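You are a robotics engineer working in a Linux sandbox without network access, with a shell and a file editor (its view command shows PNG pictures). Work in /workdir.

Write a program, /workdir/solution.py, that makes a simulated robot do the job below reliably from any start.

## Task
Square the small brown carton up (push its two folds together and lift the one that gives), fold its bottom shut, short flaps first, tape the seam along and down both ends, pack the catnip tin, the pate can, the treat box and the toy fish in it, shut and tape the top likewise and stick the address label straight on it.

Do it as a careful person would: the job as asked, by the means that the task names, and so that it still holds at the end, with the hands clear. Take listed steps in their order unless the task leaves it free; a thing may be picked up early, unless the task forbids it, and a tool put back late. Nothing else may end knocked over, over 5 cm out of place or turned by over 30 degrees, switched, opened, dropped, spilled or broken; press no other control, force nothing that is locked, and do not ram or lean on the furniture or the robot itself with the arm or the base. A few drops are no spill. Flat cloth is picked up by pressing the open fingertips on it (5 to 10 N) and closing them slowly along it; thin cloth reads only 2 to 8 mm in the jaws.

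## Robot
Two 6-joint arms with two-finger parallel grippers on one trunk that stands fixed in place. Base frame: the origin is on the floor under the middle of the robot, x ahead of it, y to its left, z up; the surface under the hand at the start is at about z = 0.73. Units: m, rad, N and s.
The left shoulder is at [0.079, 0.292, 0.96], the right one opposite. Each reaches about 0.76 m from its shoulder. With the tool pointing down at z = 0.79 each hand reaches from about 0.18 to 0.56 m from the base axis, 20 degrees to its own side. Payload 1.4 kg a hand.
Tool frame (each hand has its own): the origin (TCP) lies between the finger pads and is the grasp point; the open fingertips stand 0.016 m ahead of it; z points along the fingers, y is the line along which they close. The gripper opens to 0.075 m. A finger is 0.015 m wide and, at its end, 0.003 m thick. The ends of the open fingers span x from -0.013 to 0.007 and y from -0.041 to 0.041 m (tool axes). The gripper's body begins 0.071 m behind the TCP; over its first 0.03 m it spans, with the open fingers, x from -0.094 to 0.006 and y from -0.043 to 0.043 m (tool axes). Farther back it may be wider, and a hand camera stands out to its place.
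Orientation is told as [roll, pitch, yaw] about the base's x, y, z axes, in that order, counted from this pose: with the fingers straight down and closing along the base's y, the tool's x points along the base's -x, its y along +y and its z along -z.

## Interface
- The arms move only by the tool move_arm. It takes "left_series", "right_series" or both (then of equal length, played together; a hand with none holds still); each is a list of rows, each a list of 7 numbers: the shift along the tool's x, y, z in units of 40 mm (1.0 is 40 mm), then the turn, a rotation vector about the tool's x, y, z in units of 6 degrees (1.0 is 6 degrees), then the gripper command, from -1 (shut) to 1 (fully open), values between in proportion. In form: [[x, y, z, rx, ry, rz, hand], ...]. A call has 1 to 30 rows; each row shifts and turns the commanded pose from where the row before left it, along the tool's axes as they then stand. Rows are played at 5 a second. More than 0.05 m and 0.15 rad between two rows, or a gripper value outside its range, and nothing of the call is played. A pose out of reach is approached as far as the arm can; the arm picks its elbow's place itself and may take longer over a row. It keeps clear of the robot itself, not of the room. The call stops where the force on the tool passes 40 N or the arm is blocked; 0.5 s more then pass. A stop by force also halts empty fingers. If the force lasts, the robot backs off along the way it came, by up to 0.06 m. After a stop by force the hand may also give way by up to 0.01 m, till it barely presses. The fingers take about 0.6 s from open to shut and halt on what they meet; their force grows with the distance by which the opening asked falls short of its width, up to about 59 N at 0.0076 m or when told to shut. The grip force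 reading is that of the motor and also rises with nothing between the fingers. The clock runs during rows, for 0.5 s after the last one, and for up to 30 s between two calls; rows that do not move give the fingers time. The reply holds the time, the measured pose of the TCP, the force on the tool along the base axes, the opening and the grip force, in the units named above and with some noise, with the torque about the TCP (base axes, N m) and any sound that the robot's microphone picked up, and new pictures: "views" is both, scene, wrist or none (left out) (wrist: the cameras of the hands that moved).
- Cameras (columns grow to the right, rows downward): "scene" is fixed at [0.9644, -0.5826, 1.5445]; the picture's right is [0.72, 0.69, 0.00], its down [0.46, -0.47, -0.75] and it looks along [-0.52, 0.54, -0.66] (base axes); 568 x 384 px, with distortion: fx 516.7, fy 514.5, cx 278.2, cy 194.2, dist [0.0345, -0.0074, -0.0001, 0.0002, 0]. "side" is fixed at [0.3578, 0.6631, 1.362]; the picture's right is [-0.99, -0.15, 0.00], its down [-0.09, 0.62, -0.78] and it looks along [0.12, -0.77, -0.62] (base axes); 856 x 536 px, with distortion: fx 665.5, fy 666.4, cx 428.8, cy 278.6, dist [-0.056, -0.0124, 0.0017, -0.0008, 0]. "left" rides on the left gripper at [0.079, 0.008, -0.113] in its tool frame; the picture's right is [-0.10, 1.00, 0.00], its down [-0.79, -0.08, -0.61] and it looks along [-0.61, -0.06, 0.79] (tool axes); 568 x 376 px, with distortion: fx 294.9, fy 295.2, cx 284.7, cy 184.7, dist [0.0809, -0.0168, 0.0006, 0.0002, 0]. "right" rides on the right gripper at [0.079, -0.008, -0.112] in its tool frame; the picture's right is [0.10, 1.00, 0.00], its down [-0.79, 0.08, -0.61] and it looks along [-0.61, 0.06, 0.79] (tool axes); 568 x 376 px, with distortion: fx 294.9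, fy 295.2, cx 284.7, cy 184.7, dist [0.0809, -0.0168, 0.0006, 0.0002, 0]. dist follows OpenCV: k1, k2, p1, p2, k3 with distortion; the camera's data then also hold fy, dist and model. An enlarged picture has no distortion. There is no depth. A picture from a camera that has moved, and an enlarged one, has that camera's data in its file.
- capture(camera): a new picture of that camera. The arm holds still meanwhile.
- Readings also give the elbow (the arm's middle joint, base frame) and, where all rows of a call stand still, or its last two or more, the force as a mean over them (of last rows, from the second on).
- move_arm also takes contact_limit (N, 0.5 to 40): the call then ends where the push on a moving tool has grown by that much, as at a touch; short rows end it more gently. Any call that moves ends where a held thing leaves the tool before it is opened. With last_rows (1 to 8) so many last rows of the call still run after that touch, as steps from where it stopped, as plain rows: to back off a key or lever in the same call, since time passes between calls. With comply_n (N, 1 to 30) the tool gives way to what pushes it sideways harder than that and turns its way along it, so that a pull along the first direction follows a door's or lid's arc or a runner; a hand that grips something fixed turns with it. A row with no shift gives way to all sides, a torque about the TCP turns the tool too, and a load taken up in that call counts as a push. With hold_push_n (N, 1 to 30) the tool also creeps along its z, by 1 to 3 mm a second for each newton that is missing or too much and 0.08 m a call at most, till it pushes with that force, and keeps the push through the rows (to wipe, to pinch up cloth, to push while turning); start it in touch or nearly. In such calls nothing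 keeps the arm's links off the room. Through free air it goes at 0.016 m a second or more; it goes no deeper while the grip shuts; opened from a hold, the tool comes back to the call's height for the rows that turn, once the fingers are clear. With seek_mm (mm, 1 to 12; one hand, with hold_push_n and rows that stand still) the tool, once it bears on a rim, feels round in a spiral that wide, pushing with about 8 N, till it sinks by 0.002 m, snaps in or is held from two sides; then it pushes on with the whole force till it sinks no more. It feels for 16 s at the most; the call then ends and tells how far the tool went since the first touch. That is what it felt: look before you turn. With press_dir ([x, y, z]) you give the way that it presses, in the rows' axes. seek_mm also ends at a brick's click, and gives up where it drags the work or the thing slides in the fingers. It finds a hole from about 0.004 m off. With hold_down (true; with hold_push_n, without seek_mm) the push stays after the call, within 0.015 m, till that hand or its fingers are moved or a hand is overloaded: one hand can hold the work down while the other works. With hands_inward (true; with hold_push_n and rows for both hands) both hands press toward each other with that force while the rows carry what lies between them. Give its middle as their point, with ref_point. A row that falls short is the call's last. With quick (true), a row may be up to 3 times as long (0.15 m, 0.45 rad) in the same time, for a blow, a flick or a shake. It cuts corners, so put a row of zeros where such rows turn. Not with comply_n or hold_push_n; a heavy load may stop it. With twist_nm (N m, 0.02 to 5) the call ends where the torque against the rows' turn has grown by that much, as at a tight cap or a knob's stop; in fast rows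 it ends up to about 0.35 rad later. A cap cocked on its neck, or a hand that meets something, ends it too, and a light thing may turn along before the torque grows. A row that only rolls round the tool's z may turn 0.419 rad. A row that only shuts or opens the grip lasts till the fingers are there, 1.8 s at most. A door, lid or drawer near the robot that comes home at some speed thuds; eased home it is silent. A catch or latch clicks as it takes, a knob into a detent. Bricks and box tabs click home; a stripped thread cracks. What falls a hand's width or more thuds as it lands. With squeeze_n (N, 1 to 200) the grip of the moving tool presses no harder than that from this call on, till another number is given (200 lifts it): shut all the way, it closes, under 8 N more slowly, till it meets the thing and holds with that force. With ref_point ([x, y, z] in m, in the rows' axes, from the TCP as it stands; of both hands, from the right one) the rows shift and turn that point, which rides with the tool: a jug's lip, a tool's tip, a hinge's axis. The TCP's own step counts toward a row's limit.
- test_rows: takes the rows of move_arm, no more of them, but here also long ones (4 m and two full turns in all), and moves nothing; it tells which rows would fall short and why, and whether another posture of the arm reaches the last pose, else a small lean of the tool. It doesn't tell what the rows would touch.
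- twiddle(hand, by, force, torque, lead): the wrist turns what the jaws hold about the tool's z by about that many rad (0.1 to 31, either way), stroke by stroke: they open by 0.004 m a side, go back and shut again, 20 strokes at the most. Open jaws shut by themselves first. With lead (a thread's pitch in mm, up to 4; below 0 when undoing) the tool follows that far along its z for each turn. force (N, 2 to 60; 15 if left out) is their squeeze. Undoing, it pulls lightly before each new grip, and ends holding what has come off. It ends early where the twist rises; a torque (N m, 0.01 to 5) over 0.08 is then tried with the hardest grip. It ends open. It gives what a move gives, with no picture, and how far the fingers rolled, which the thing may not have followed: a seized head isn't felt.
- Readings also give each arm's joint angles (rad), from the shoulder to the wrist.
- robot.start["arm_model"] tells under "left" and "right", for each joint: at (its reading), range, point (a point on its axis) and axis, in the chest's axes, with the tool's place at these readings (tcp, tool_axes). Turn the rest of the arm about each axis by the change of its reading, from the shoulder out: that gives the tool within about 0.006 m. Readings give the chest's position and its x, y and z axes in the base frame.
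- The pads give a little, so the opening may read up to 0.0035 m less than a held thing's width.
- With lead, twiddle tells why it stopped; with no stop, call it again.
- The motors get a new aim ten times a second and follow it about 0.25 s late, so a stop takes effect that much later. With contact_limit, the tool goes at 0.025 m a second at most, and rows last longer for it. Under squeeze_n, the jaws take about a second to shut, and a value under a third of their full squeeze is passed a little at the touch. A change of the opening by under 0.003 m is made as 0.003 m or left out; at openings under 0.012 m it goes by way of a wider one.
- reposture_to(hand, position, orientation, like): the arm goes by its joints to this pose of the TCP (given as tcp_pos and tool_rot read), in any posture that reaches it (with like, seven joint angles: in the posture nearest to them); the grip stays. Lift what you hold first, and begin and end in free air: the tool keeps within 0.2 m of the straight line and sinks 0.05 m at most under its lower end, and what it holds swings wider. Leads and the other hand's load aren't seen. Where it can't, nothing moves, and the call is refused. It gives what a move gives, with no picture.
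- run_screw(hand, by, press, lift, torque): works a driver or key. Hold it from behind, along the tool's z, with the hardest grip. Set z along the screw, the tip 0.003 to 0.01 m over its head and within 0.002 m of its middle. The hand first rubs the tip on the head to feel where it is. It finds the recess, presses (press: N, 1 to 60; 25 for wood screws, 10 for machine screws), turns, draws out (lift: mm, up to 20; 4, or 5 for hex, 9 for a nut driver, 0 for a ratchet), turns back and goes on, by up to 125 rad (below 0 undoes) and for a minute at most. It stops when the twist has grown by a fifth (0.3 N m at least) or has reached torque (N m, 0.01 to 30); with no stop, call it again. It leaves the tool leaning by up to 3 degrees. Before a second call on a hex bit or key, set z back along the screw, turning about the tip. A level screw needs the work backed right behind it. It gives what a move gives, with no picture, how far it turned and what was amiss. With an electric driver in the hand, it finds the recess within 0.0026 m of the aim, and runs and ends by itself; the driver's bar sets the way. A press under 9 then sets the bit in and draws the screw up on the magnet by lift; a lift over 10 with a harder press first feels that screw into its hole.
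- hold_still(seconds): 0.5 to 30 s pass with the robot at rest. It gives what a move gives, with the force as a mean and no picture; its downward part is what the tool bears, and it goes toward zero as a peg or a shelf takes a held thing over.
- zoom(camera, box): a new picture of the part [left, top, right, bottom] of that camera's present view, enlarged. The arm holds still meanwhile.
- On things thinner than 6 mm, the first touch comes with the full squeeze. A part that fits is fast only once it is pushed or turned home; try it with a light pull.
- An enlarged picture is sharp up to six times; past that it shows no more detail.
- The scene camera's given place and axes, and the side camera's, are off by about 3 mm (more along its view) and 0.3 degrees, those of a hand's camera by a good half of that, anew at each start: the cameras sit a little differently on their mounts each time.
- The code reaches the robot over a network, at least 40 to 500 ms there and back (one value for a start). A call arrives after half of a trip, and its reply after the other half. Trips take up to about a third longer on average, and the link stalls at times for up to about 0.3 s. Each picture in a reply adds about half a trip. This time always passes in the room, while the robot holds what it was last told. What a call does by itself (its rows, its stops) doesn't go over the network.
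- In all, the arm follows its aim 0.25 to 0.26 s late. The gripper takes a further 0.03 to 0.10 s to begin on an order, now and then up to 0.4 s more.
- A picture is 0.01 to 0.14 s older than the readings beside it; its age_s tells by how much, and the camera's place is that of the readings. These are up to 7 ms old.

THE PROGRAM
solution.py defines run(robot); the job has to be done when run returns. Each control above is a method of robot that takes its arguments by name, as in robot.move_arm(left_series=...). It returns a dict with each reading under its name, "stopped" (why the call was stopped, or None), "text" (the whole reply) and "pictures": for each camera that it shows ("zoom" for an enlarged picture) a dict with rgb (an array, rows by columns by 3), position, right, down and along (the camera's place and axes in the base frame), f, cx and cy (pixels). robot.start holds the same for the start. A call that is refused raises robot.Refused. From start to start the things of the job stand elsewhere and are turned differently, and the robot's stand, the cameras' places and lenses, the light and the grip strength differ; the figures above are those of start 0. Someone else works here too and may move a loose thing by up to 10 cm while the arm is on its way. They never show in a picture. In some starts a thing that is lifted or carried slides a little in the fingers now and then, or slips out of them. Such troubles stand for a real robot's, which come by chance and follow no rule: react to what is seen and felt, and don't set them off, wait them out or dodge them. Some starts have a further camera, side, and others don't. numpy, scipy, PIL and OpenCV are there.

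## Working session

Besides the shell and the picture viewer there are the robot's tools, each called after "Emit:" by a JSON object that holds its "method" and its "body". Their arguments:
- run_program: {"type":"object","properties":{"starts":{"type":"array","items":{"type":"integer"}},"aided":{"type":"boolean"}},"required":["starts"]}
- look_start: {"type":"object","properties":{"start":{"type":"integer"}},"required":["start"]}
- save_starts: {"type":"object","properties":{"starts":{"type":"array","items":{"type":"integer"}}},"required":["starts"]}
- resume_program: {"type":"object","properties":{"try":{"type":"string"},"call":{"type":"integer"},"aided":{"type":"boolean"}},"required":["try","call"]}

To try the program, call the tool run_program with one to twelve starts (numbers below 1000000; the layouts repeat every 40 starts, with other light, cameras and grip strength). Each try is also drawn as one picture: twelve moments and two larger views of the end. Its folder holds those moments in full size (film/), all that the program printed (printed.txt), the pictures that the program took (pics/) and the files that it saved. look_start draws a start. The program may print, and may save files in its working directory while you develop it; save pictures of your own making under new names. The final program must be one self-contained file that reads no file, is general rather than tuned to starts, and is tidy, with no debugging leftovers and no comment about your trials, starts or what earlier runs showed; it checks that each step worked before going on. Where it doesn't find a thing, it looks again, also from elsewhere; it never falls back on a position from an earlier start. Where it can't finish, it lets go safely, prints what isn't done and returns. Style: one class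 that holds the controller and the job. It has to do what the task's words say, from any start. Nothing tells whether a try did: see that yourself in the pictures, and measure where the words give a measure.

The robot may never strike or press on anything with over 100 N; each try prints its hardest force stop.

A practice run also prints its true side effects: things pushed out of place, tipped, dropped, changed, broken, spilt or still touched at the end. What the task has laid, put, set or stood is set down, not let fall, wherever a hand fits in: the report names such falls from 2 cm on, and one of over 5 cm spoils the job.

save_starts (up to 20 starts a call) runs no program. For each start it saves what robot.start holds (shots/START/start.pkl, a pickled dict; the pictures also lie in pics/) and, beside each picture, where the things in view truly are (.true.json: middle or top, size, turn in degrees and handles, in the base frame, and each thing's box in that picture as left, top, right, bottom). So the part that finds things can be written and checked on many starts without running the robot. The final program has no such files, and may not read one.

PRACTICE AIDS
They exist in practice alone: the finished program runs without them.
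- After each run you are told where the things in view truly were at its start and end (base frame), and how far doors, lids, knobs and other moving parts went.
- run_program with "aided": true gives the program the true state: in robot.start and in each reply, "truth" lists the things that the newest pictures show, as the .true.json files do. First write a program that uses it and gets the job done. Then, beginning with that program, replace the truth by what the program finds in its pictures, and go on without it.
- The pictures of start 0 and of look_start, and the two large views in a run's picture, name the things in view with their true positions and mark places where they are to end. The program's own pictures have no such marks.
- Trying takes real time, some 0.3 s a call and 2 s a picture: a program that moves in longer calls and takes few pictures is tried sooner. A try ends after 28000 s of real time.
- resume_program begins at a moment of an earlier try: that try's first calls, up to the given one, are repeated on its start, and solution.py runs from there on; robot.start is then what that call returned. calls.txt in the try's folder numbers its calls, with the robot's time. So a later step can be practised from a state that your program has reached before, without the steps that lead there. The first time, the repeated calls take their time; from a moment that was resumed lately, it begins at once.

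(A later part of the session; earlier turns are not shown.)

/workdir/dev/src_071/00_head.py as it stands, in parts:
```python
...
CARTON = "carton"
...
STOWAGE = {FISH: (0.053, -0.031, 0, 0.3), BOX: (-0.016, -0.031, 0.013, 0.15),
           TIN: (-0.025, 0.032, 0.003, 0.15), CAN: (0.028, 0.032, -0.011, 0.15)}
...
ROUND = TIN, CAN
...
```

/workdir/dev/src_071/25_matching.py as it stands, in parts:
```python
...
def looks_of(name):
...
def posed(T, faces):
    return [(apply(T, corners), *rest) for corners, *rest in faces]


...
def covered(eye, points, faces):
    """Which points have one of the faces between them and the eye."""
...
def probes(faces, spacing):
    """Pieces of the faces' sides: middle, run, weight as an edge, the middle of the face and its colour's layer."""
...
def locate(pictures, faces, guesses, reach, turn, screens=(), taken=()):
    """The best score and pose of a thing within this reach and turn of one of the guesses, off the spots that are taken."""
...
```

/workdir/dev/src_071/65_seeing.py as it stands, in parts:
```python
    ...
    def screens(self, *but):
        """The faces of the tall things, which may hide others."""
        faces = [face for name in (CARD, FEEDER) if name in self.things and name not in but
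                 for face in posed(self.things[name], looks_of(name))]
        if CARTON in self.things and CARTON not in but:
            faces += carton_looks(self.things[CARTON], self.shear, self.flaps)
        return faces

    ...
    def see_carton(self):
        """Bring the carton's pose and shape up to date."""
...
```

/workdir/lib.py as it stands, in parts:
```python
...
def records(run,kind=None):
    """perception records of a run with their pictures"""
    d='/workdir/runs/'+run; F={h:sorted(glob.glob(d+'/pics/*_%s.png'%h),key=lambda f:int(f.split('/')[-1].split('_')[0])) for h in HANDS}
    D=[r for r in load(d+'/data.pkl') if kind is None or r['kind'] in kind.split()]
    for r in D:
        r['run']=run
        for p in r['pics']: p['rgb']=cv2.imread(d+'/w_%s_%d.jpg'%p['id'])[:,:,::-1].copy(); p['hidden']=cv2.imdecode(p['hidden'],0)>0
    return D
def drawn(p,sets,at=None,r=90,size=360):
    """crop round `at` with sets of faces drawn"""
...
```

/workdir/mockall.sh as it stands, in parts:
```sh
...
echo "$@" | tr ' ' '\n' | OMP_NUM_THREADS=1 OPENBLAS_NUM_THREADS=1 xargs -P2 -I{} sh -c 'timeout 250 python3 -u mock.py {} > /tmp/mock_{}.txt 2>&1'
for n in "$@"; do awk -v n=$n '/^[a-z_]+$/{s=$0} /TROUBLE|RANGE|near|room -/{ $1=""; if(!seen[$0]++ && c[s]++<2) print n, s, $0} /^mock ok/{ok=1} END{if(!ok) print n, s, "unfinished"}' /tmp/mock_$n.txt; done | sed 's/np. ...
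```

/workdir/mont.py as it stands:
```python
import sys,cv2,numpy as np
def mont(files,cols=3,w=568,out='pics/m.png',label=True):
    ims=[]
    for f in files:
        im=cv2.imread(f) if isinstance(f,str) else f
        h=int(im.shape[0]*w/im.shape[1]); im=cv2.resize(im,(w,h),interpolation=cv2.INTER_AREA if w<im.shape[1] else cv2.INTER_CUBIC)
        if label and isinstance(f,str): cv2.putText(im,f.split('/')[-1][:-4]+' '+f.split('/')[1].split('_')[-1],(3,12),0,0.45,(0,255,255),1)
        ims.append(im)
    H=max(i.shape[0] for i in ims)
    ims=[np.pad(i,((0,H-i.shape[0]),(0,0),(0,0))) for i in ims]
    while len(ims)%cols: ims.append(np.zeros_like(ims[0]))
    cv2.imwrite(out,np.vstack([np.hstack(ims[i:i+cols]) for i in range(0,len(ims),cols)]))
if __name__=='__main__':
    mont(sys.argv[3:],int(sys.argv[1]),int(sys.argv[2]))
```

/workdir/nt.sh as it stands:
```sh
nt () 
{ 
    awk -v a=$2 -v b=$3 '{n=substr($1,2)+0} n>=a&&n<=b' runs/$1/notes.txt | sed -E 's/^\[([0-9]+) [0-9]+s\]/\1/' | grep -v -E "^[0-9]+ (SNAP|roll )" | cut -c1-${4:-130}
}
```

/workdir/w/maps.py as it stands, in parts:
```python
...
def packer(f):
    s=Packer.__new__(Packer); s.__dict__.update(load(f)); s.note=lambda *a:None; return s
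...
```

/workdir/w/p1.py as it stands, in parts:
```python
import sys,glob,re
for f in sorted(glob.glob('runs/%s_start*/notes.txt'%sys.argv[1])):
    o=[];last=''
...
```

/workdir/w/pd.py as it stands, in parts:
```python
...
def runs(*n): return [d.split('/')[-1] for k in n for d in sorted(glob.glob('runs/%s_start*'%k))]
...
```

```bash
cd /workdir && cat src/25_matching.py
```

```text
# ---------------------------------------------------------------- finding things in pictures
# A thing's looks are flat convex faces: corners, colour, and how much each side counts as an edge.

def oval(x, y, z, half_length, half_width, count=12):
    return np.array([vec(x, y, z) + (half_length, half_width, 0) * heading(a) for a in np.arange(count) * 2 * np.pi / count])


def oblong(x, y, z, half_length, half_width):
    return vec(x, y, z) + np.array([(1, 1, 0), (-1, 1, 0), (-1, -1, 0), (1, -1, 0)]) * (half_length, half_width, 0)


def prism(top, height, colour, top_colour):
    foot = top - height * Z
    sides = [(np.array([top[i], foot[i], foot[i - 1], top[i - 1]]), colour, (0.5 * (len(top) == 4), 0.7, 0, 0))
             for i in range(len(top))]
    return [(top, top_colour, 1)] + sides


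def looks_of(name):
    if name == FISH:
        tail = np.array([(-0.016, 0, 0.014), (-0.036, 0.014, 0.014), (-0.036, -0.014, 0.014)])
        return [(oval(0.0095, 0, 0.011, 0.028, 0.018), "cyan", 1), (tail, "cyan", 1)]
    if name in SIZE:
        length, width, height = SIZE[name]
        top = (oblong if name == BOX else oval)(0, 0, height, length / 2, width / 2)
        side, end = {TIN: ("green", "steel"), CAN: ("purple", "steel"), BOX: ("orange", "orange")}[name]
        return [*prism(top, height, side, end), (top - height * Z, end, 0)]
    if name == GUN:
        return [*prism(oblong(0.007, 0, 0.015, 0.063, 0.01), 0.03, "red", "red"),
                *prism(oval(0.128, 0.027, 0.025, 0.054, 0.054, 20), 0.046, "tape", "tape"),
                (oval(0.128, 0.027, 0.0265, 0.038, 0.038, 20), "red", 1)]
    if name == LABEL:
        return [(oblong(0, 0, 0, 0.057, 0.038), "white", 1)]
    if name == FEEDER:
        return prism(oblong(0, 0, 0.073, 0.057, 0.059), 0.073, "slate", "slate") + posed(ON_FEEDER, looks_of(LABEL))
    return [(np.array([(0, 0.21, 0), (0, -0.21, 0), (0.135, -0.21, 0.27), (0.135, 0.21, 0.27)]), "white", (1, 0.5, 0, 0.5))]


def carton_looks(K, shear, flaps):
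    faces = []
    for (T, half), angle in zip(carton_panels(K, shear, flaps), [None] * 4 + list(flaps.flat)):
        corners = apply(T, oblong(0, 0, 0, half[0] + 0.001, half[2])[:, (0, 2, 1)])
        corners = np.roll(corners, 2 * (len(faces) >= 8), axis=0)
        weights = (0, 0.5, 0, 0.5) if angle is None else (angle != SQUARE, 0.6, min(abs(angle), 1), 0.6)
        faces.append((corners, "board", weights))
    return faces


def posed(T, faces):
    return [(apply(T, corners), *rest) for corners, *rest in faces]


def radius_of(faces):
    corners = np.vstack([face[0] for face in faces])
    return np.sqrt(2 * np.mean(corners[:, :2] ** 2))


def in_view(picture, points):
    height, width = picture["hidden"].shape
    u, v = project(picture, points).astype(int).T
    return ~picture["hidden"][np.clip(v, 0, height - 1), np.clip(u, 0, width - 1)]


def hidden_by(picture, bodies):
    """Mask of the picture's rim and of the pixels behind these convex groups of balls."""
    mask, camera = np.ones(picture["rgb"].shape[:2], np.uint8), picture["pose"]
    mask[2:-2, 2:-2] = 0
    ring = oval(0, 0, 0, 1, 1, 8) @ camera[:3, :3].T
    for balls in bodies:
        points = (balls[:, None, :3] + (balls[:, None, 3:] + 0.003) * ring).reshape(-1, 3)
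        points = points[(points - camera[:3, 3]) @ camera[:3, 2] > 0.01]
        if len(points):
            cv2.fillConvexPoly(mask, cv2.convexHull(project(picture, points).astype(np.int32)), 1)
    return mask > 0


def edge_distances(rgb):
    """For each direction, the distance from every pixel to the nearest edge that runs that way."""
    tone = cv2.GaussianBlur(np.log(rgb.astype(np.float32) + 25), (0, 0), 1.0)
    gx, gy = (cv2.Sobel(tone, cv2.CV_32F, *order) * 125 for order in ((1, 0), (0, 1)))
    edges = cv2.Canny(gx.astype(np.int16), gy.astype(np.int16), 22, 40, L2gradient=True) > 0
    sine, cosine = (cv2.GaussianBlur(term.sum(2), (0, 0), 1.0) for term in (2 * gx * gy, gx * gx - gy * gy))
    runs = np.arctan2(sine, cosine) / 2 + SQUARE
    return [cv2.distanceTransform(np.uint8(~edges | (abs(wrap(runs - way, np.pi)) > 0.25)), cv2.DIST_L2, 3)
            for way in np.arange(DIRECTIONS) * np.pi / DIRECTIONS]


def evidence(picture):
    """Layers of a picture: edge distances in quarter pixels, then how well each colour fits. Unseen pixels hold 255."""
    if "layers" not in picture:
        hue, sat, val = cv2.split(cv2.cvtColor(cv2.GaussianBlur(picture["rgb"] * picture["tint"], (0, 0), 0.8), cv2.COLOR_RGB2HSV))
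        colours = [np.any([(abs(wrap(hue - sum(hues) / 2, 360)) <= np.ptp(hues) / 2) & (pale <= sat) & (sat <= deep) & (val >= least)
                           for hues, (pale, deep), least in shades], axis=0) for shades in COLOURS.values()]
        glare = picture["rgb"].max(2) > 248
        layers = np.uint8([np.minimum(4 * d, 250) for d in edge_distances(picture["rgb"])]
                          + [cv2.GaussianBlur(np.float32(np.maximum(250 * c, 110 * glare)), (0, 0), 1) for c in colours])
        layers[:, picture["hidden"]] = 255
        picture["layers"] = layers
    return picture["layers"]


def brownness(picture, points):
    """How much less blue than red the picture is at these points; not a number where they are not seen."""
    pixels = np.float32(project(picture, points))[None]
    red, _, blue = cv2.remap(cv2.blur(picture["rgb"], (3, 3)), pixels, None, cv2.INTER_LINEAR)[0].T + 5.0
    return np.where(in_view(picture, points), np.log(red / blue), np.nan)


def covered(eye, points, faces):
    """Which points have one of the faces between them and the eye."""
    hidden, sights = np.zeros(len(points), bool), points - eye
    for corners, *_ in faces:
        sides = np.cross(corners - eye, np.roll(corners, -1, 0) - eye)
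        normal = unit(sides.sum(0))
        depth = normal @ (corners[0] - eye)
        hidden |= (sights @ sides.T * depth > 0).all(1) & (sights @ normal * np.sign(depth) > abs(depth) + 0.001)
    return hidden


def probes(faces, spacing):
    """Pieces of the faces' sides: middle, run, weight as an edge, the middle of the face and its colour's layer."""
    sides = np.array([np.r_[a, b - a, weight, corners.mean(0), DIRECTIONS + list(COLOURS).index(colour)]
                      for corners, colour, weights in faces
                      for a, b, weight in zip(corners, np.roll(corners, -1, 0), np.resize(weights, len(corners)))])
    counts = np.ceil(np.linalg.norm(sides[:, 3:6], axis=1) / spacing).astype(int)
    sides[:, 3:6] /= counts[:, None]
    pieces = np.repeat(sides, counts, axis=0)
    steps = np.concatenate([np.arange(count) + 0.5 for count in counts])
    return pieces[:, :3] + steps[:, None] * pieces[:, 3:6], pieces[:, 3:6], pieces[:, 6], pieces[:, 7:10], pieces[:, 10].astype(int)


def tally(pictures, faces, motions, blur, screens=()):
    """For each motion of the faces: the length of their edges that the pictures bear out, and that is in view;
    then likewise the area that has the right colour. Edges may be off by about `blur`.

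    A small part always counts as seen and wrong, so that a mere glimpse is not trusted.
    """
    points, runs, weights, middles, colours = probes(faces, max(0.008, 4 * blur))
    inner = middles + (points - middles) * np.resize((0.85, 0.4, 0.68), len(points))[:, None]
    doubt = 0, weights @ np.linalg.norm(runs, axis=1), 0, np.linalg.norm(np.cross(points - middles, runs), axis=1).sum() / 3
    counts, each = np.outer(doubt, [0.06] * len(motions)), motions[:, :3].transpose(0, 2, 1)

    def read(picture, layer, pixels):
        layers = evidence(picture)
        u, v = (np.clip(pixels[..., i] + 0.5, 0, layers.shape[2 - i] - 1).astype(int) for i in (0, 1))
        return layers[layer, v, u]

    def pixels_of(picture, points):
        return project(picture, points @ each[:, :3] + each[:, 3:])

    for picture in pictures:
        eye = picture["pose"][:3, 3]
        on_edge, on_face = ~covered(eye, np.vstack([points, inner]), [*faces, *screens]).reshape(2, -1)
        on_edge &= weights > 0
        sights = (points - eye) / np.linalg.norm(points - eye, axis=1)[:, None]
        lengths = (weights * np.linalg.norm(np.cross(sights, runs), axis=1))[on_edge]
        areas = abs(np.cross(points - middles, runs) * sights).sum(1)[on_face] / 2
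        pixels = pixels_of(picture, points[on_edge])
        ways = pixels_of(picture, (points + runs / 10)[on_edge]) - pixels
        gaps = read(picture, np.round(np.arctan2(ways[..., 1], ways[..., 0]) * DIRECTIONS / np.pi).astype(int) % DIRECTIONS, pixels)
        fits = read(picture, colours[on_face], pixels_of(picture, inner[on_face]))
        slack = 4 * np.hypot(1.2, blur * picture["f"] / np.linalg.norm(points.mean(0) - eye))
        counts += [(gaps < 255) / (1 + (gaps / slack) ** 2) @ lengths, (gaps < 255) @ lengths,
                   (fits < 255) * fits / 250 @ areas, (fits < 255) @ areas]
    return counts


def align(pictures, faces, T, reach, turn, step, screens, taken=()):
    """The best score, from 0 to 1, and pose of faces that may be slid and turned in the x-y plane of their frame T."""
    radius = radius_of(faces)
    shifts, turns = (np.linspace(-span, span, 1 + 2 * int(np.ceil(span / size))) for span, size in ((reach, step), (turn, step / radius)))
    offsets = np.array(list(itertools.product(shifts, shifts, turns)))
    poses = np.tile(np.eye(4), (len(offsets), 1, 1))
    poses[:, :2, 3], poses[:, :3, :3] = offsets[:, :2], Rotation.from_rotvec(offsets[:, 2:] * Z).as_matrix()
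    found, length, fitting, area = tally(pictures, posed(T, faces), T @ poses @ inverse(T), 0.6 * step + 0.0003, screens)
    scores = (found / length) ** 0.6 * (fitting / area) ** 0.4
    for spot in taken:
        scores *= np.linalg.norm(apply(T, poses[:, :3, 3]) - spot, axis=1) > 0.03
    return scores.max(), T @ poses[np.argmax(scores)]


def best_views(pictures, faces, count):
    """The pictures that show most of the faces, from nearest by."""
    points = probes(faces, 0.05)[0]

    def worth(picture):
        sight = points.mean(0) - picture["pose"][:3, 3]
        return in_view(picture, points).mean() ** 3 * (0.3 - unit(sight)[2]) / (0.3 + np.linalg.norm(sight))

    return sorted(pictures, key=worth)[-count:] if len(pictures) > count else pictures


def locate(pictures, faces, guesses, reach, turn, screens=(), taken=()):
    """The best score and pose of a thing within this reach and turn of one of the guesses, off the spots that are taken."""
    fits, radius = [(0, T) for T in guesses], radius_of(faces)
    for step, kept in zip(np.geomspace(min(reach / 3, max(0.01, radius / 6)), 0.0006, 4), (len(fits), 8, 3, 1)):
        fits = [align(best_views(pictures, posed(T, faces), 4), faces, T, reach, turn, step, screens, taken)
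                for _, T in sorted(fits, key=lambda fit: -fit[0])[:kept]]
        reach, turn = step, min(turn, step / radius)
    return fits[0]


def stance_pose(stance, shear, flaps):
    """The carton's pose over a point of the mat as it rests on either end, on a long wall or on a short one."""
    R = (np.eye(3), rot(np.pi * X), rot(SQUARE * X), rot(SQUARE * X) @ rot(-shear * Z))[stance]
    return pose(-box_corners(carton_panels(pose(R=R), shear, flaps))[..., 2].min() * Z, R)


def fit_carton(pictures, guesses, reach, turn, stance, shear, expected, screens):
    """The score, pose, shear and flap angles of the carton, which should have about this shear and these angles."""
    def looks(shear, flaps):
        return carton_looks(stance_pose(stance, shear, expected), shear, flaps)

    def merit(index, angle):
        faces = looks(shear, np.where(np.arange(8).reshape(2, 4) == index, angle, flaps))
        found, length, fitting, area = tally(pictures, posed(T, faces), np.eye(4)[None], 0.002, screens)[:, 0]
        return found - 0.45 * length + 15 * (fitting - area) - 0.15 * min(abs(angle - expected[0, index]), 0.4)

    flaps = expected.copy()
    _, T = locate(pictures, looks(shear, flaps), guesses, reach, turn, screens)
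    pictures = best_views(pictures, posed(T, looks(shear, flaps)), 4)
    for step in (0.15, 0.05, 0.02):
        shears = shear + step * np.arange(-2, 3) if shear > 0.2 and expected.max() < 1.5 else [shear]
        _, T, shear = max(((*align(pictures, looks(angle, flaps), T, 0.16 * step, step / 2, 0.04 * step, screens), angle)
                           for angle in np.maximum(shears, FLAT)), key=lambda fit: fit[0])
        for index in (3, 1, 2, 0) if stance == UPRIGHT and expected[0].min() < 1.5 else ():
            angles = np.arange(-0.8, 1.9, 0.06) if step > 0.02 else flaps[0, index] + step * np.arange(-5, 6)
            flaps[0, index] = max(angles, key=lambda angle: merit(index, angle))
    score, T = align(pictures, looks(shear, flaps), T, 0.002, 0.01, 0.0006, screens)
    return score, T @ stance_pose(stance, shear, expected), shear, flaps
```

```bash
cd /workdir && grep -E "TROUBLE.*(is not in the hand|shifted|sliding|slipped)" runs/06[4-9]*/notes.txt runs/07*/notes.txt | sed 's/runs\///; s/\/notes.txt//; s/require < //; s/TROUBLE//' | cut -c1-200
```

```text
064_start10:[71 169s]  the pate can is not in the hand check_hold < send < send < travel < reach < put_down < set_aside < achieve
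064_start13:[429 1065s]  the toy fish is not in the hand check_hold < pick_up < stow < achieve
064_start22:[559 1257s]  the pate can is not in the hand check_hold < send < send < travel < reach < stow < achieve
064_start7:[158 396s]  a fold has slipped off the fingertips check < push_folds < achieve
064_start7:[183 444s]  a fold has slipped off the fingertips check < push_folds < achieve
065_start25:[479 1094s]  the treat box is not in the hand check_hold < send < send < travel < reach < stow < achieve
065_start41:[480 1151s]  the toy fish is not in the hand check_hold < send < send < travel < reach < stow < achieve
067_start14:[418 950s]  the treat box is not in the hand check_hold < send < send < travel < reach < stow < achieve
067_start14:[438 1002s]  the treat box is not in the hand check_hold < send < send < travel < reach < stow < achieve
067_start19:[443 1001s]  the treat box is not in the hand check_hold < send < send < stay < look < views < see_carton < attempt < see_carton < stow < achieve
067_start19:[502 1127s]  the pate can is not in the hand check_hold < send < send < stay < look < views < see_carton < attempt < see_carton < stow < achieve
067_start66:[255 741s]  a fold has slipped off the fingertips check < push_folds < g < achieve
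067_start9:[492 1085s]  the pate can is not in the hand check_hold < send < send < travel < reach < stow < achieve
069_start30:[460 1024s]  the treat box is not in the hand check_hold < pick_up < stow < achieve
069_start32:[581 1250s]  the catnip tin is not in the hand check_hold < pick_up < stow < achieve
069_start37:[489 1274s]  the catnip tin is not in the hand check_hold < send < send < move < pick_up < stow < achieve
069_start60:[475 1236s]  the toy fish is not in the hand check_hold < send < send < travel < reach < stow < achieve
069_start60:[509 1331s]  the toy fish is not in the hand check_hold < pick_up < stow < achieve
069_start60:[806 2081s]  the tape gun is not in the hand check_hold < send < send < travel < reach < put_down < carry < achieve
069_start61:[544 1266s]  the pate can is not in the hand check_hold < send < send < travel < reach < stow < achieve
069_start79:[505 1111s]  the catnip tin is not in the hand check_hold < send < send < travel < reach < stow < achieve
069_start79:[785 1764s]  the tape gun is not in the hand check_hold < send < send < travel < reach < tape_seam < achieve
070_start101:[53 136s]  the catnip tin is not in the hand check_hold < send < send < travel < reach < put_down < set_aside < achieve
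070_start135:[98 207s]  the pate can is not in the hand check_hold < send < send < move < pick_up < set_aside < achieve
070_start135:[121 253s]  the pate can is not in the hand check_hold < send < send < travel < reach < put_down < set_aside < achieve
070_start151:[85 191s]  the treat box is not in the hand check_hold < send < send < travel < reach < put_down < set_aside < achieve
070_start51:[541 1212s]  the pate can is not in the hand check_hold < send < send < travel < reach < stow < achieve
070_start57:[441 991s]  the treat box is not in the hand check_hold < send < send < travel < reach < stow < achieve
070_start81:[386 914s]  the tape gun is not in the hand check_hold < send < send < travel < reach < put_down < back_off < achieve
071_start84:[546 1221s]  the pate can is not in the hand check_hold < send < send < travel < reach < stow < achieve
071_start97:[488 1053s]  the catnip tin is not in the hand check_hold < send < send < stay < look < views < see_carton < attempt < see_carton < stow < achieve
```

```bash
cd /workdir && cat > w/t2.py <<'E'
from lib import *
from w.pd import *
ims=[]
for run in runs('069')+runs('070')+runs('071'):
    R=[r for r in records(run,'carton') if r['state']['step']==10]
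    if not R: continue
    r=R[0]; p=packer(r); p.record=lambda *a:0; p.views=lambda: r['pics']; p.carton_seen=False; p.see_carton()
    out=[]
    for name in STOWAGE:
        T=p.things[name]
        s,T2=locate(r['pics'],looks_of(name),[T],.012,.25*(name not in ROUND),p.screens(name))
        P=probes(posed(T,looks_of(name))[:1],.01)[0]
        out.append('%s %.2f %s'%(name[-4:],s,[round(float((~covered(q['pose'][:3,3],P,p.screens(name))).mean()),1) for q in r['pics']]))
    print(run,*out,flush=True)
    if run.startswith('071') or '57' in run: ims+=[drawn(q,[[]],p.things[CARTON][:3,3],70,240) for q in r['pics']]
cv2.imwrite('pics/m.png',np.vstack([np.hstack(ims[i:i+8]) for i in range(0,24,8)]))
E
timeout 550 ./r w/t2.py
```

```text
069_start24 fish 0.68 [1.0, 0.9]  box 0.62 [1.0, 1.0]  tin 0.62 [1.0, 1.0]  can 0.64 [1.0, 1.0]
069_start28 fish 0.66 [1.0, 0.8]  box 0.41 [1.0, 1.0]  tin 0.60 [1.0, 1.0]  can 0.62 [1.0, 1.0]
069_start30 fish 0.56 [1.0, 1.0]  box 0.56 [1.0, 1.0]  tin 0.60 [1.0, 1.0]  can 0.61 [1.0, 1.0]
069_start32 fish 0.51 [1.0, 0.8]  box 0.60 [1.0, 1.0]  tin 0.59 [1.0, 1.0]  can 0.63 [1.0, 1.0]
069_start34 fish 0.69 [1.0, 1.0]  box 0.63 [1.0, 1.0]  tin 0.61 [1.0, 1.0]  can 0.63 [1.0, 1.0]
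069_start36 fish 0.53 [1.0, 0.9]  box 0.57 [1.0, 1.0]  tin 0.61 [1.0, 1.0]  can 0.61 [1.0, 1.0]
069_start37 fish 0.67 [1.0, 0.8]  box 0.67 [1.0, 1.0]  tin 0.64 [1.0, 1.0]  can 0.64 [1.0, 1.0]
069_start38 fish 0.66 [1.0, 0.7]  box 0.51 [1.0, 0.7]  tin 0.57 [1.0, 1.0]  can 0.61 [1.0, 1.0]
069_start60 fish 0.65 [1.0, 0.8]  box 0.64 [1.0, 1.0]  tin 0.60 [1.0, 1.0]  can 0.60 [1.0, 1.0]
069_start63 fish 0.66 [1.0, 0.8]  box 0.52 [1.0, 1.0]  tin 0.60 [1.0, 1.0]  can 0.66 [1.0, 1.0]
069_start79 fish 0.54 [1.0, 1.0]  box 0.52 [1.0, 0.7]  tin 0.64 [1.0, 1.0]  can 0.63 [1.0, 1.0]
070_start101 fish 0.50 [1.0, 1.0]  box 0.56 [1.0, 1.0]  tin 0.68 [1.0, 1.0]  can 0.60 [1.0, 1.0]
070_start119 fish 0.66 [1.0, 0.9]  box 0.48 [1.0, 1.0]  tin 0.63 [1.0, 1.0]  can 0.63 [1.0, 1.0]
070_start135 fish 0.64 [1.0, 0.8]  box 0.60 [1.0, 0.7]  tin 0.63 [1.0, 1.0]  can 0.61 [1.0, 1.0]
070_start151 fish 0.53 [1.0, 1.0]  box 0.59 [1.0, 1.0]  tin 0.63 [1.0, 1.0]  can 0.67 [1.0, 1.0]
070_start49 fish 0.72 [1.0, 1.0]  box 0.51 [1.0, 1.0]  tin 0.62 [1.0, 1.0]  can 0.63 [1.0, 1.0]
070_start51 fish 0.63 [1.0, 0.9]  box 0.50 [1.0, 1.0]  tin 0.55 [1.0, 1.0]  can 0.62 [1.0, 1.0]
070_start57 fish 0.74 [1.0, 1.0]  box 0.00 [1.0, 1.0]  tin 0.47 [1.0, 1.0]  can 0.36 [1.0, 1.0]
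070_start65 fish 0.55 [1.0, 1.0]  box 0.50 [1.0, 1.0]  tin 0.59 [1.0, 1.0]  can 0.60 [1.0, 1.0]
070_start68 fish 0.68 [1.0, 0.9]  box 0.51 [1.0, 1.0]  tin 0.61 [1.0, 1.0]  can 0.60 [1.0, 1.0]
071_start108 fish 0.69 [1.0, 0.9]  box 0.54 [1.0, 1.0]  tin 0.59 [1.0, 1.0]  can 0.60 [1.0, 1.0]
071_start121 fish 0.58 [1.0, 0.9]  box 0.56 [1.0, 1.0]  tin 0.67 [1.0, 1.0]  can 0.61 [1.0, 1.0]
071_start146 fish 0.68 [1.0, 0.8]  box 0.57 [1.0, 1.0]  tin 0.61 [1.0, 1.0]  can 0.64 [1.0, 1.0]
071_start159 fish 0.66 [1.0, 0.8]  box 0.61 [1.0, 1.0]  tin 0.61 [1.0, 1.0]  can 0.63 [1.0, 1.0]
071_start191 fish 0.55 [1.0, 1.0]  box 0.58 [1.0, 1.0]  tin 0.61 [1.0, 1.0]  can 0.62 [1.0, 1.0]
071_start46 fish 0.53 [1.0, 0.9]  box 0.61 [1.0, 1.0]  tin 0.59 [1.0, 1.0]  can 0.59 [1.0, 1.0]
071_start48 fish 0.71 [1.0, 1.0]  box 0.46 [1.0, 1.0]  tin 0.60 [1.0, 1.0]  can 0.63 [1.0, 1.0]
071_start53 fish 0.66 [1.0, 1.0]  box 0.52 [1.0, 1.0]  tin 0.60 [1.0, 1.0]  can 0.65 [1.0, 1.0]
071_start75 fish 0.65 [1.0, 1.0]  box 0.58 [1.0, 1.0]  tin 0.61 [1.0, 1.0]  can 0.60 [1.0, 1.0]
071_start84 fish 0.66 [1.0, 1.0]  box 0.61 [1.0, 1.0]  tin 0.55 [1.0, 1.0]  can 0.60 [1.0, 1.0]
071_start87 fish 0.69 [1.0, 1.0]  box 0.52 [1.0, 1.0]  tin 0.59 [1.0, 1.0]  can 0.63 [1.0, 1.0]
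071_start97 fish 0.66 [1.0, 1.0]  box 0.63 [1.0, 1.0]  tin 0.60 [1.0, 1.0]  can 0.61 [1.0, 1.0]
```

View /workdir/pics/m.png

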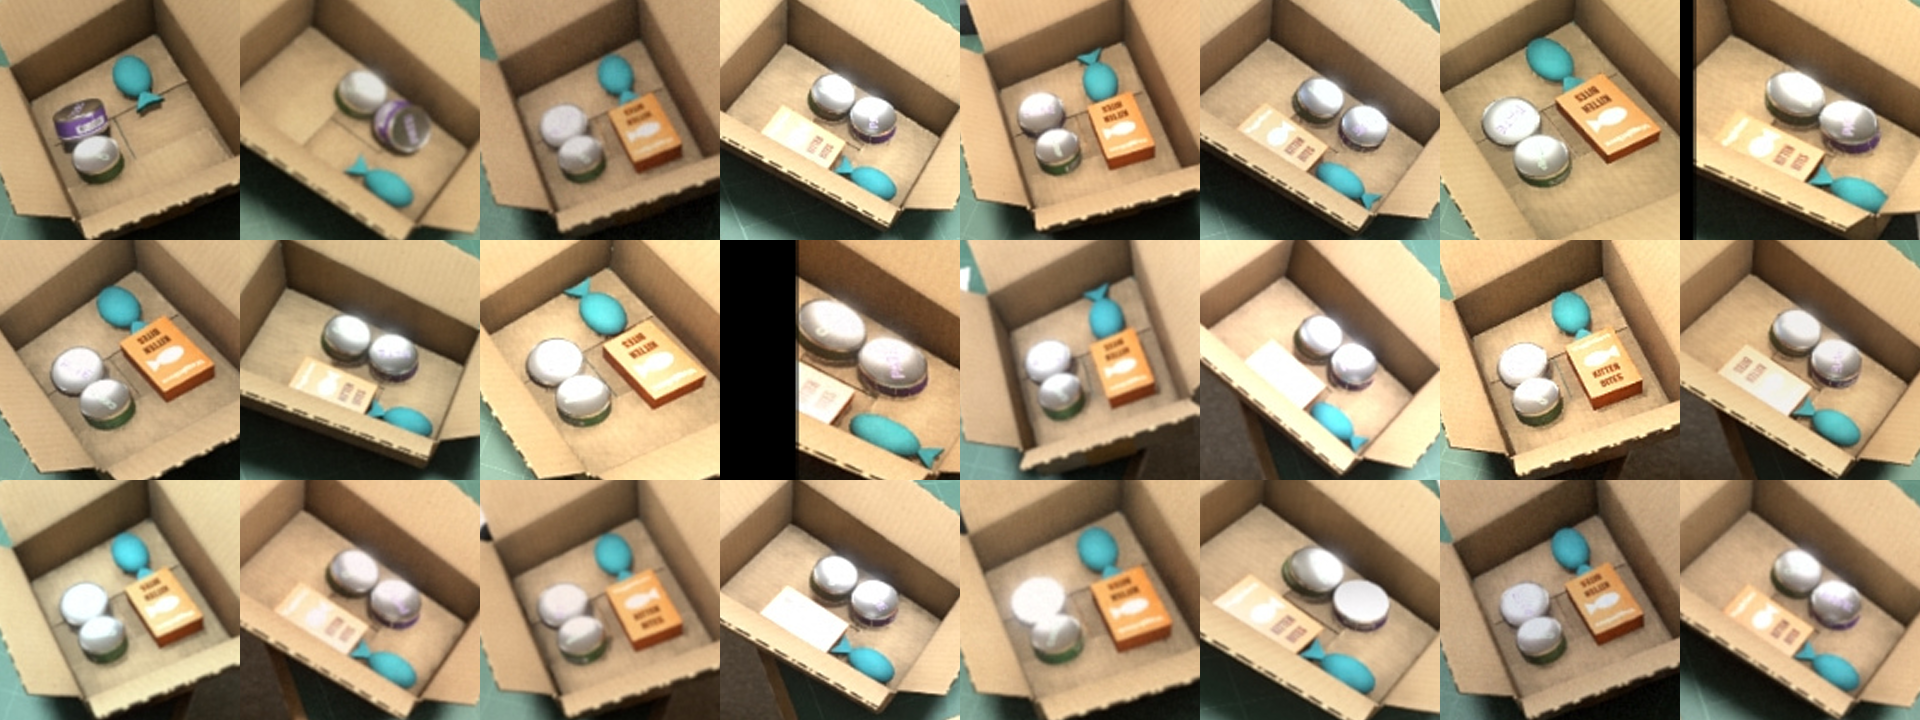

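```bash
cd /workdir && for d in runs/071_start* runs/070_start* runs/069_start*; do echo -n "${d##*/} "; awk '/DONE pack/{p=1} /DONE fold_short/{if(p)exit} p&&/crease (left|right)/{printf "%s ",$NF} p&&/see carton/{s=$0; sub(/.*shear/,"",s); printf "%s ",s} END{print ""}' $d/notes.txt; done | cut -c1-200; . ./nt.sh; nt 071_start108 570 625 170
```

```text
071_start108  90 [-33. -32. -32. -32.]  90 [-32. -32. -33. -33.]  90 [-31.  57. -34.  66.] 0.0207 0.0151  90 [-32.  87. -33.  97.] 
071_start121  90 [-36. -31. -31. -32.]  90 [-31. -32. -34. -31.]  90 [-32.  65. -34.  57.] 0.0133 0.0133  90 [-30.  96. -36. 100.] 
071_start146  90 [-36. -32. -32. -32.]  90 [-32. -32. -33. -32.]  90 [-31.  63. -33.  60.] 0.013 0.0151  90 [-33.  95. -32.  94.] 
071_start159  90 [-36. -31. -32. -32.]  90 [-32. -32. -37. -32.]  90 [-32.  62. -37.  58.] 0.0128 0.0151  90 [-32.  99. -37.  94.] 
071_start191  90 [-33. -31. -32. -33.]  90 [-32. -32. -34. -31.]  90 [-31.  58. -34.  62.] 0.0126 0.0126  90 [-31.  93. -34.  94.] 
071_start46  90 [-36. -31. -31. -32.]  90 [-32. -32. -36. -32.]  90 [-32.  68. -36.  57.] 0.0124 0.0127  90 [-33.  97. -36.  97.] 
071_start48  90 [-32. -31. -33. -32.]  90 [-32. -32. -33. -32.]  90 [-32.  64. -33.  58.] 0.0132 0.0147  90 [-33.  97. -32.  95.] 
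071_start53  90 [-33. -31. -32. -32.]  90 [-32. -32. -33. -33.]  90 [-31.  57. -34.  69.] 0.0122 0.0148  90 [-31. 100. -36.  95.] 
071_start75  90 [-34. -32. -32. -33.]  90 [-32. -33. -36. -32.]  90 [-32.  69. -36.  61.] 0.012 0.0147  90 [-32. 100. -36.  97.] 
071_start84  90 [-37. -31. -31. -32.]  90 [-31. -32. -36. -31.]  90 [-31.  66. -36.  58.] 0.0121 0.0149  90 [-31.  95. -36.  94.] 
071_start87  90 [-33. -32. -32. -32.]  90 [-32. -33. -33. -32.]  90 [-32.  64. -33.  57.] 0.0133 0.0145  90 [-33.  97. -33.  95.] 
071_start97  90 [-33. -31. -33. -34.]  90 [-33. -33. -33. -33.]  90 [-33.  68. -33.  55.] 0.0135 0.0145  90 [-33.  97. -33.  95.] 
070_start101  90 [-33. -32. -32. -32.]  90 [-33. -31. -33. -32.]  90 [-33.  57. -33.  66.] 0.0124 0.0133  90 [-33.  97. -33.  97.] 
070_start106 
070_start119  90 [-33. -30. -32. -33.]  90 [-32. -34. -34. -30.]  90 [-31.  65. -36.  57.] 0.0133 0.0145  90 [-32.  95. -36.  94.] 
070_start135  90 [-34. -33. -31. -33.]  90 [-32. -32. -36. -33.]  90 [-32.  54. -36.  66.] 0.0129 0.0161  90 [-32.  95. -36.  94.] 
070_start151  90 [-32. -33. -31. -33.]  90 [-32. -31. -32. -33.]  90 [-32.  53. -33.  68.] 0.0122 0.0135  90 [-32.  96. -32.  94.] 
070_start44 
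070_start49  90 [-33. -32. -32. -32.]  90 [-32. -32. -33. -32.]  90 [-32.  69. -33.  57.] 0.0129 0.0144  90 [-32. 100. -33.  94.] 
070_start51  90 [-33. -32. -32. -33.]  90 [-33. -32. -32. -32.]  90 [-33.  64. -33.  57.] 0.0126 0.0211  90 [-33.  99. -33.  88.] 
070_start57  90 [-32. -32. -33. -32.]  90 [-33. -32. -32. -32.]  90 [-33.  70. -32.  56.] 0.0122 0.0128  90 [-33.  95. -32.  95.] 
070_start65  90 [-34. -33. -31. -32.]  90 [-32. -33. -34. -32.]  90 [-31.  69. -37.  57.] 0.0131 0.0131  90 [-32.  97. -37. 100.] 
070_start68  90 [-36. -31. -31. -33.]  90 [-33. -32. -36. -31.]  90 [-33.  66. -37.  58.] 0.0126 0.0148  90 [-32.  99. -36.  94.] 
070_start81 
069_start24  90 [-33. -31. -32. -32.]  90 [-33. -32. -33. -31.]  90 [-33.  68. -32.  62.] 0.0126 0.0155  90 [-33.  99. -33.  94.] 
069_start28  90 [-34. -31. -31. -32.]  90 [-32. -32. -36. -32.]  90 [-32.  65. -36.  57.] 0.0129 0.0147  90 [-32.  97. -36.  96.] 
069_start30  90 [-33. -32. -32. -32.]  90 [-32. -32. -34. -32.]  90 [-31.  65. -36.  56.] 0.0125 0.0125  90 [-31.  97. -34.  94.] 
069_start32  90 [-33. -31. -32. -32.]  90 [-31. -32. -34. -32.]  90 [-31.  64. -34.  57.] 0.0125 0.0128  90 [-31.  97. -34.  99.] 
069_start34  90 [-32. -32. -32. -32.]  90 [-32. -32. -32. -32.]  90 [-32.  68. -32.  57.] 0.0126 0.0146  90 [-32.  97. -32.  94.] 
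069_start36  90 [-34. -31. -31. -33.]  90 [-32. -32. -36. -32.]  90 [-32.  66. -36.  60.] 0.0127 0.0127  90 [-32.  96. -36. 100.] 
069_start37  90 [-33. -31. -31. -32.]  90 [-33. -32. -32. -32.]  90 [-32.  65. -33.  60.] 0.0127 0.0147  90 [-32.  97. -33.  94.] 
069_start38  90 [-36. -32. -32. -32.]  90 [-32. -32. -36. -32.]  90 [-31.  65. -37.  58.]  90 [-31.  65. -34.  58.] 0.0129 0.0148  90 [-31.  97. -34.  94.] 
069_start60  90 [-33. -31. -33. -33.]  90 [-32. -32. -33. -32.]  90 [-32.  68. -36.  58.] 0.0135 0.0148  90 [-31.  96. -34.  94.] 
069_start61 
069_start63  90 [-33. -32. -32. -32.]  90 [-32. -31. -33. -32.]  90 [-32.  57. -33.  65.] 0.0133 0.0146  90 [-32.  96. -33.  95.] 
069_start79  90 [-36. -31. -32. -33.]  90 [-32. -32. -39. -32.]  90 [-32.  64. -39.  56.] 0.0126 0.0123  90 [-32.  99. -38.  99.] 
573 see carton 0.74 [0.392 0.008 0.784] yaw 91 up 1 shear 90 [-32.  87. -33.  97.]
574 DONE fold_short_flaps real 2020 cpu 162
574 pick place 0.83 False [0.392 0.04 ] 0.4 now -3.95
574 pick shift 1 [1, 1, 'right', 6, 1]
585 see carton 0.74 [0.393 0.047 0.784] yaw 24 up 1 shear 90 [-32.  87. -36.  94.]
585 pick left 1 [0.75, 0.15]
585 pick right 1 [0.75, 0.15]
586 pick straddle left 1
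597 fold -10 15 27 42 59 78 88
599 astride right tip [ 0.416 -0.006  0.845] err mm [ 0.   4.2 18.5] deg [2.  0.  0.2] F [0.3, -1.3, 7.5] open 0.0445
608 fold -10 17 35 51 66 81 85
616 see carton 0.72 [0.394 0.046 0.784] yaw 24 up 1 shear 90 [49. 87. 50. 93.]
617 DONE fold_long_flaps real 2150 cpu 171
617 pick place 0.83 False [0.392 0.04 ] 0.4 now 0.83
619 see tape gun 0.68 [0.297 0.526] -74 
```

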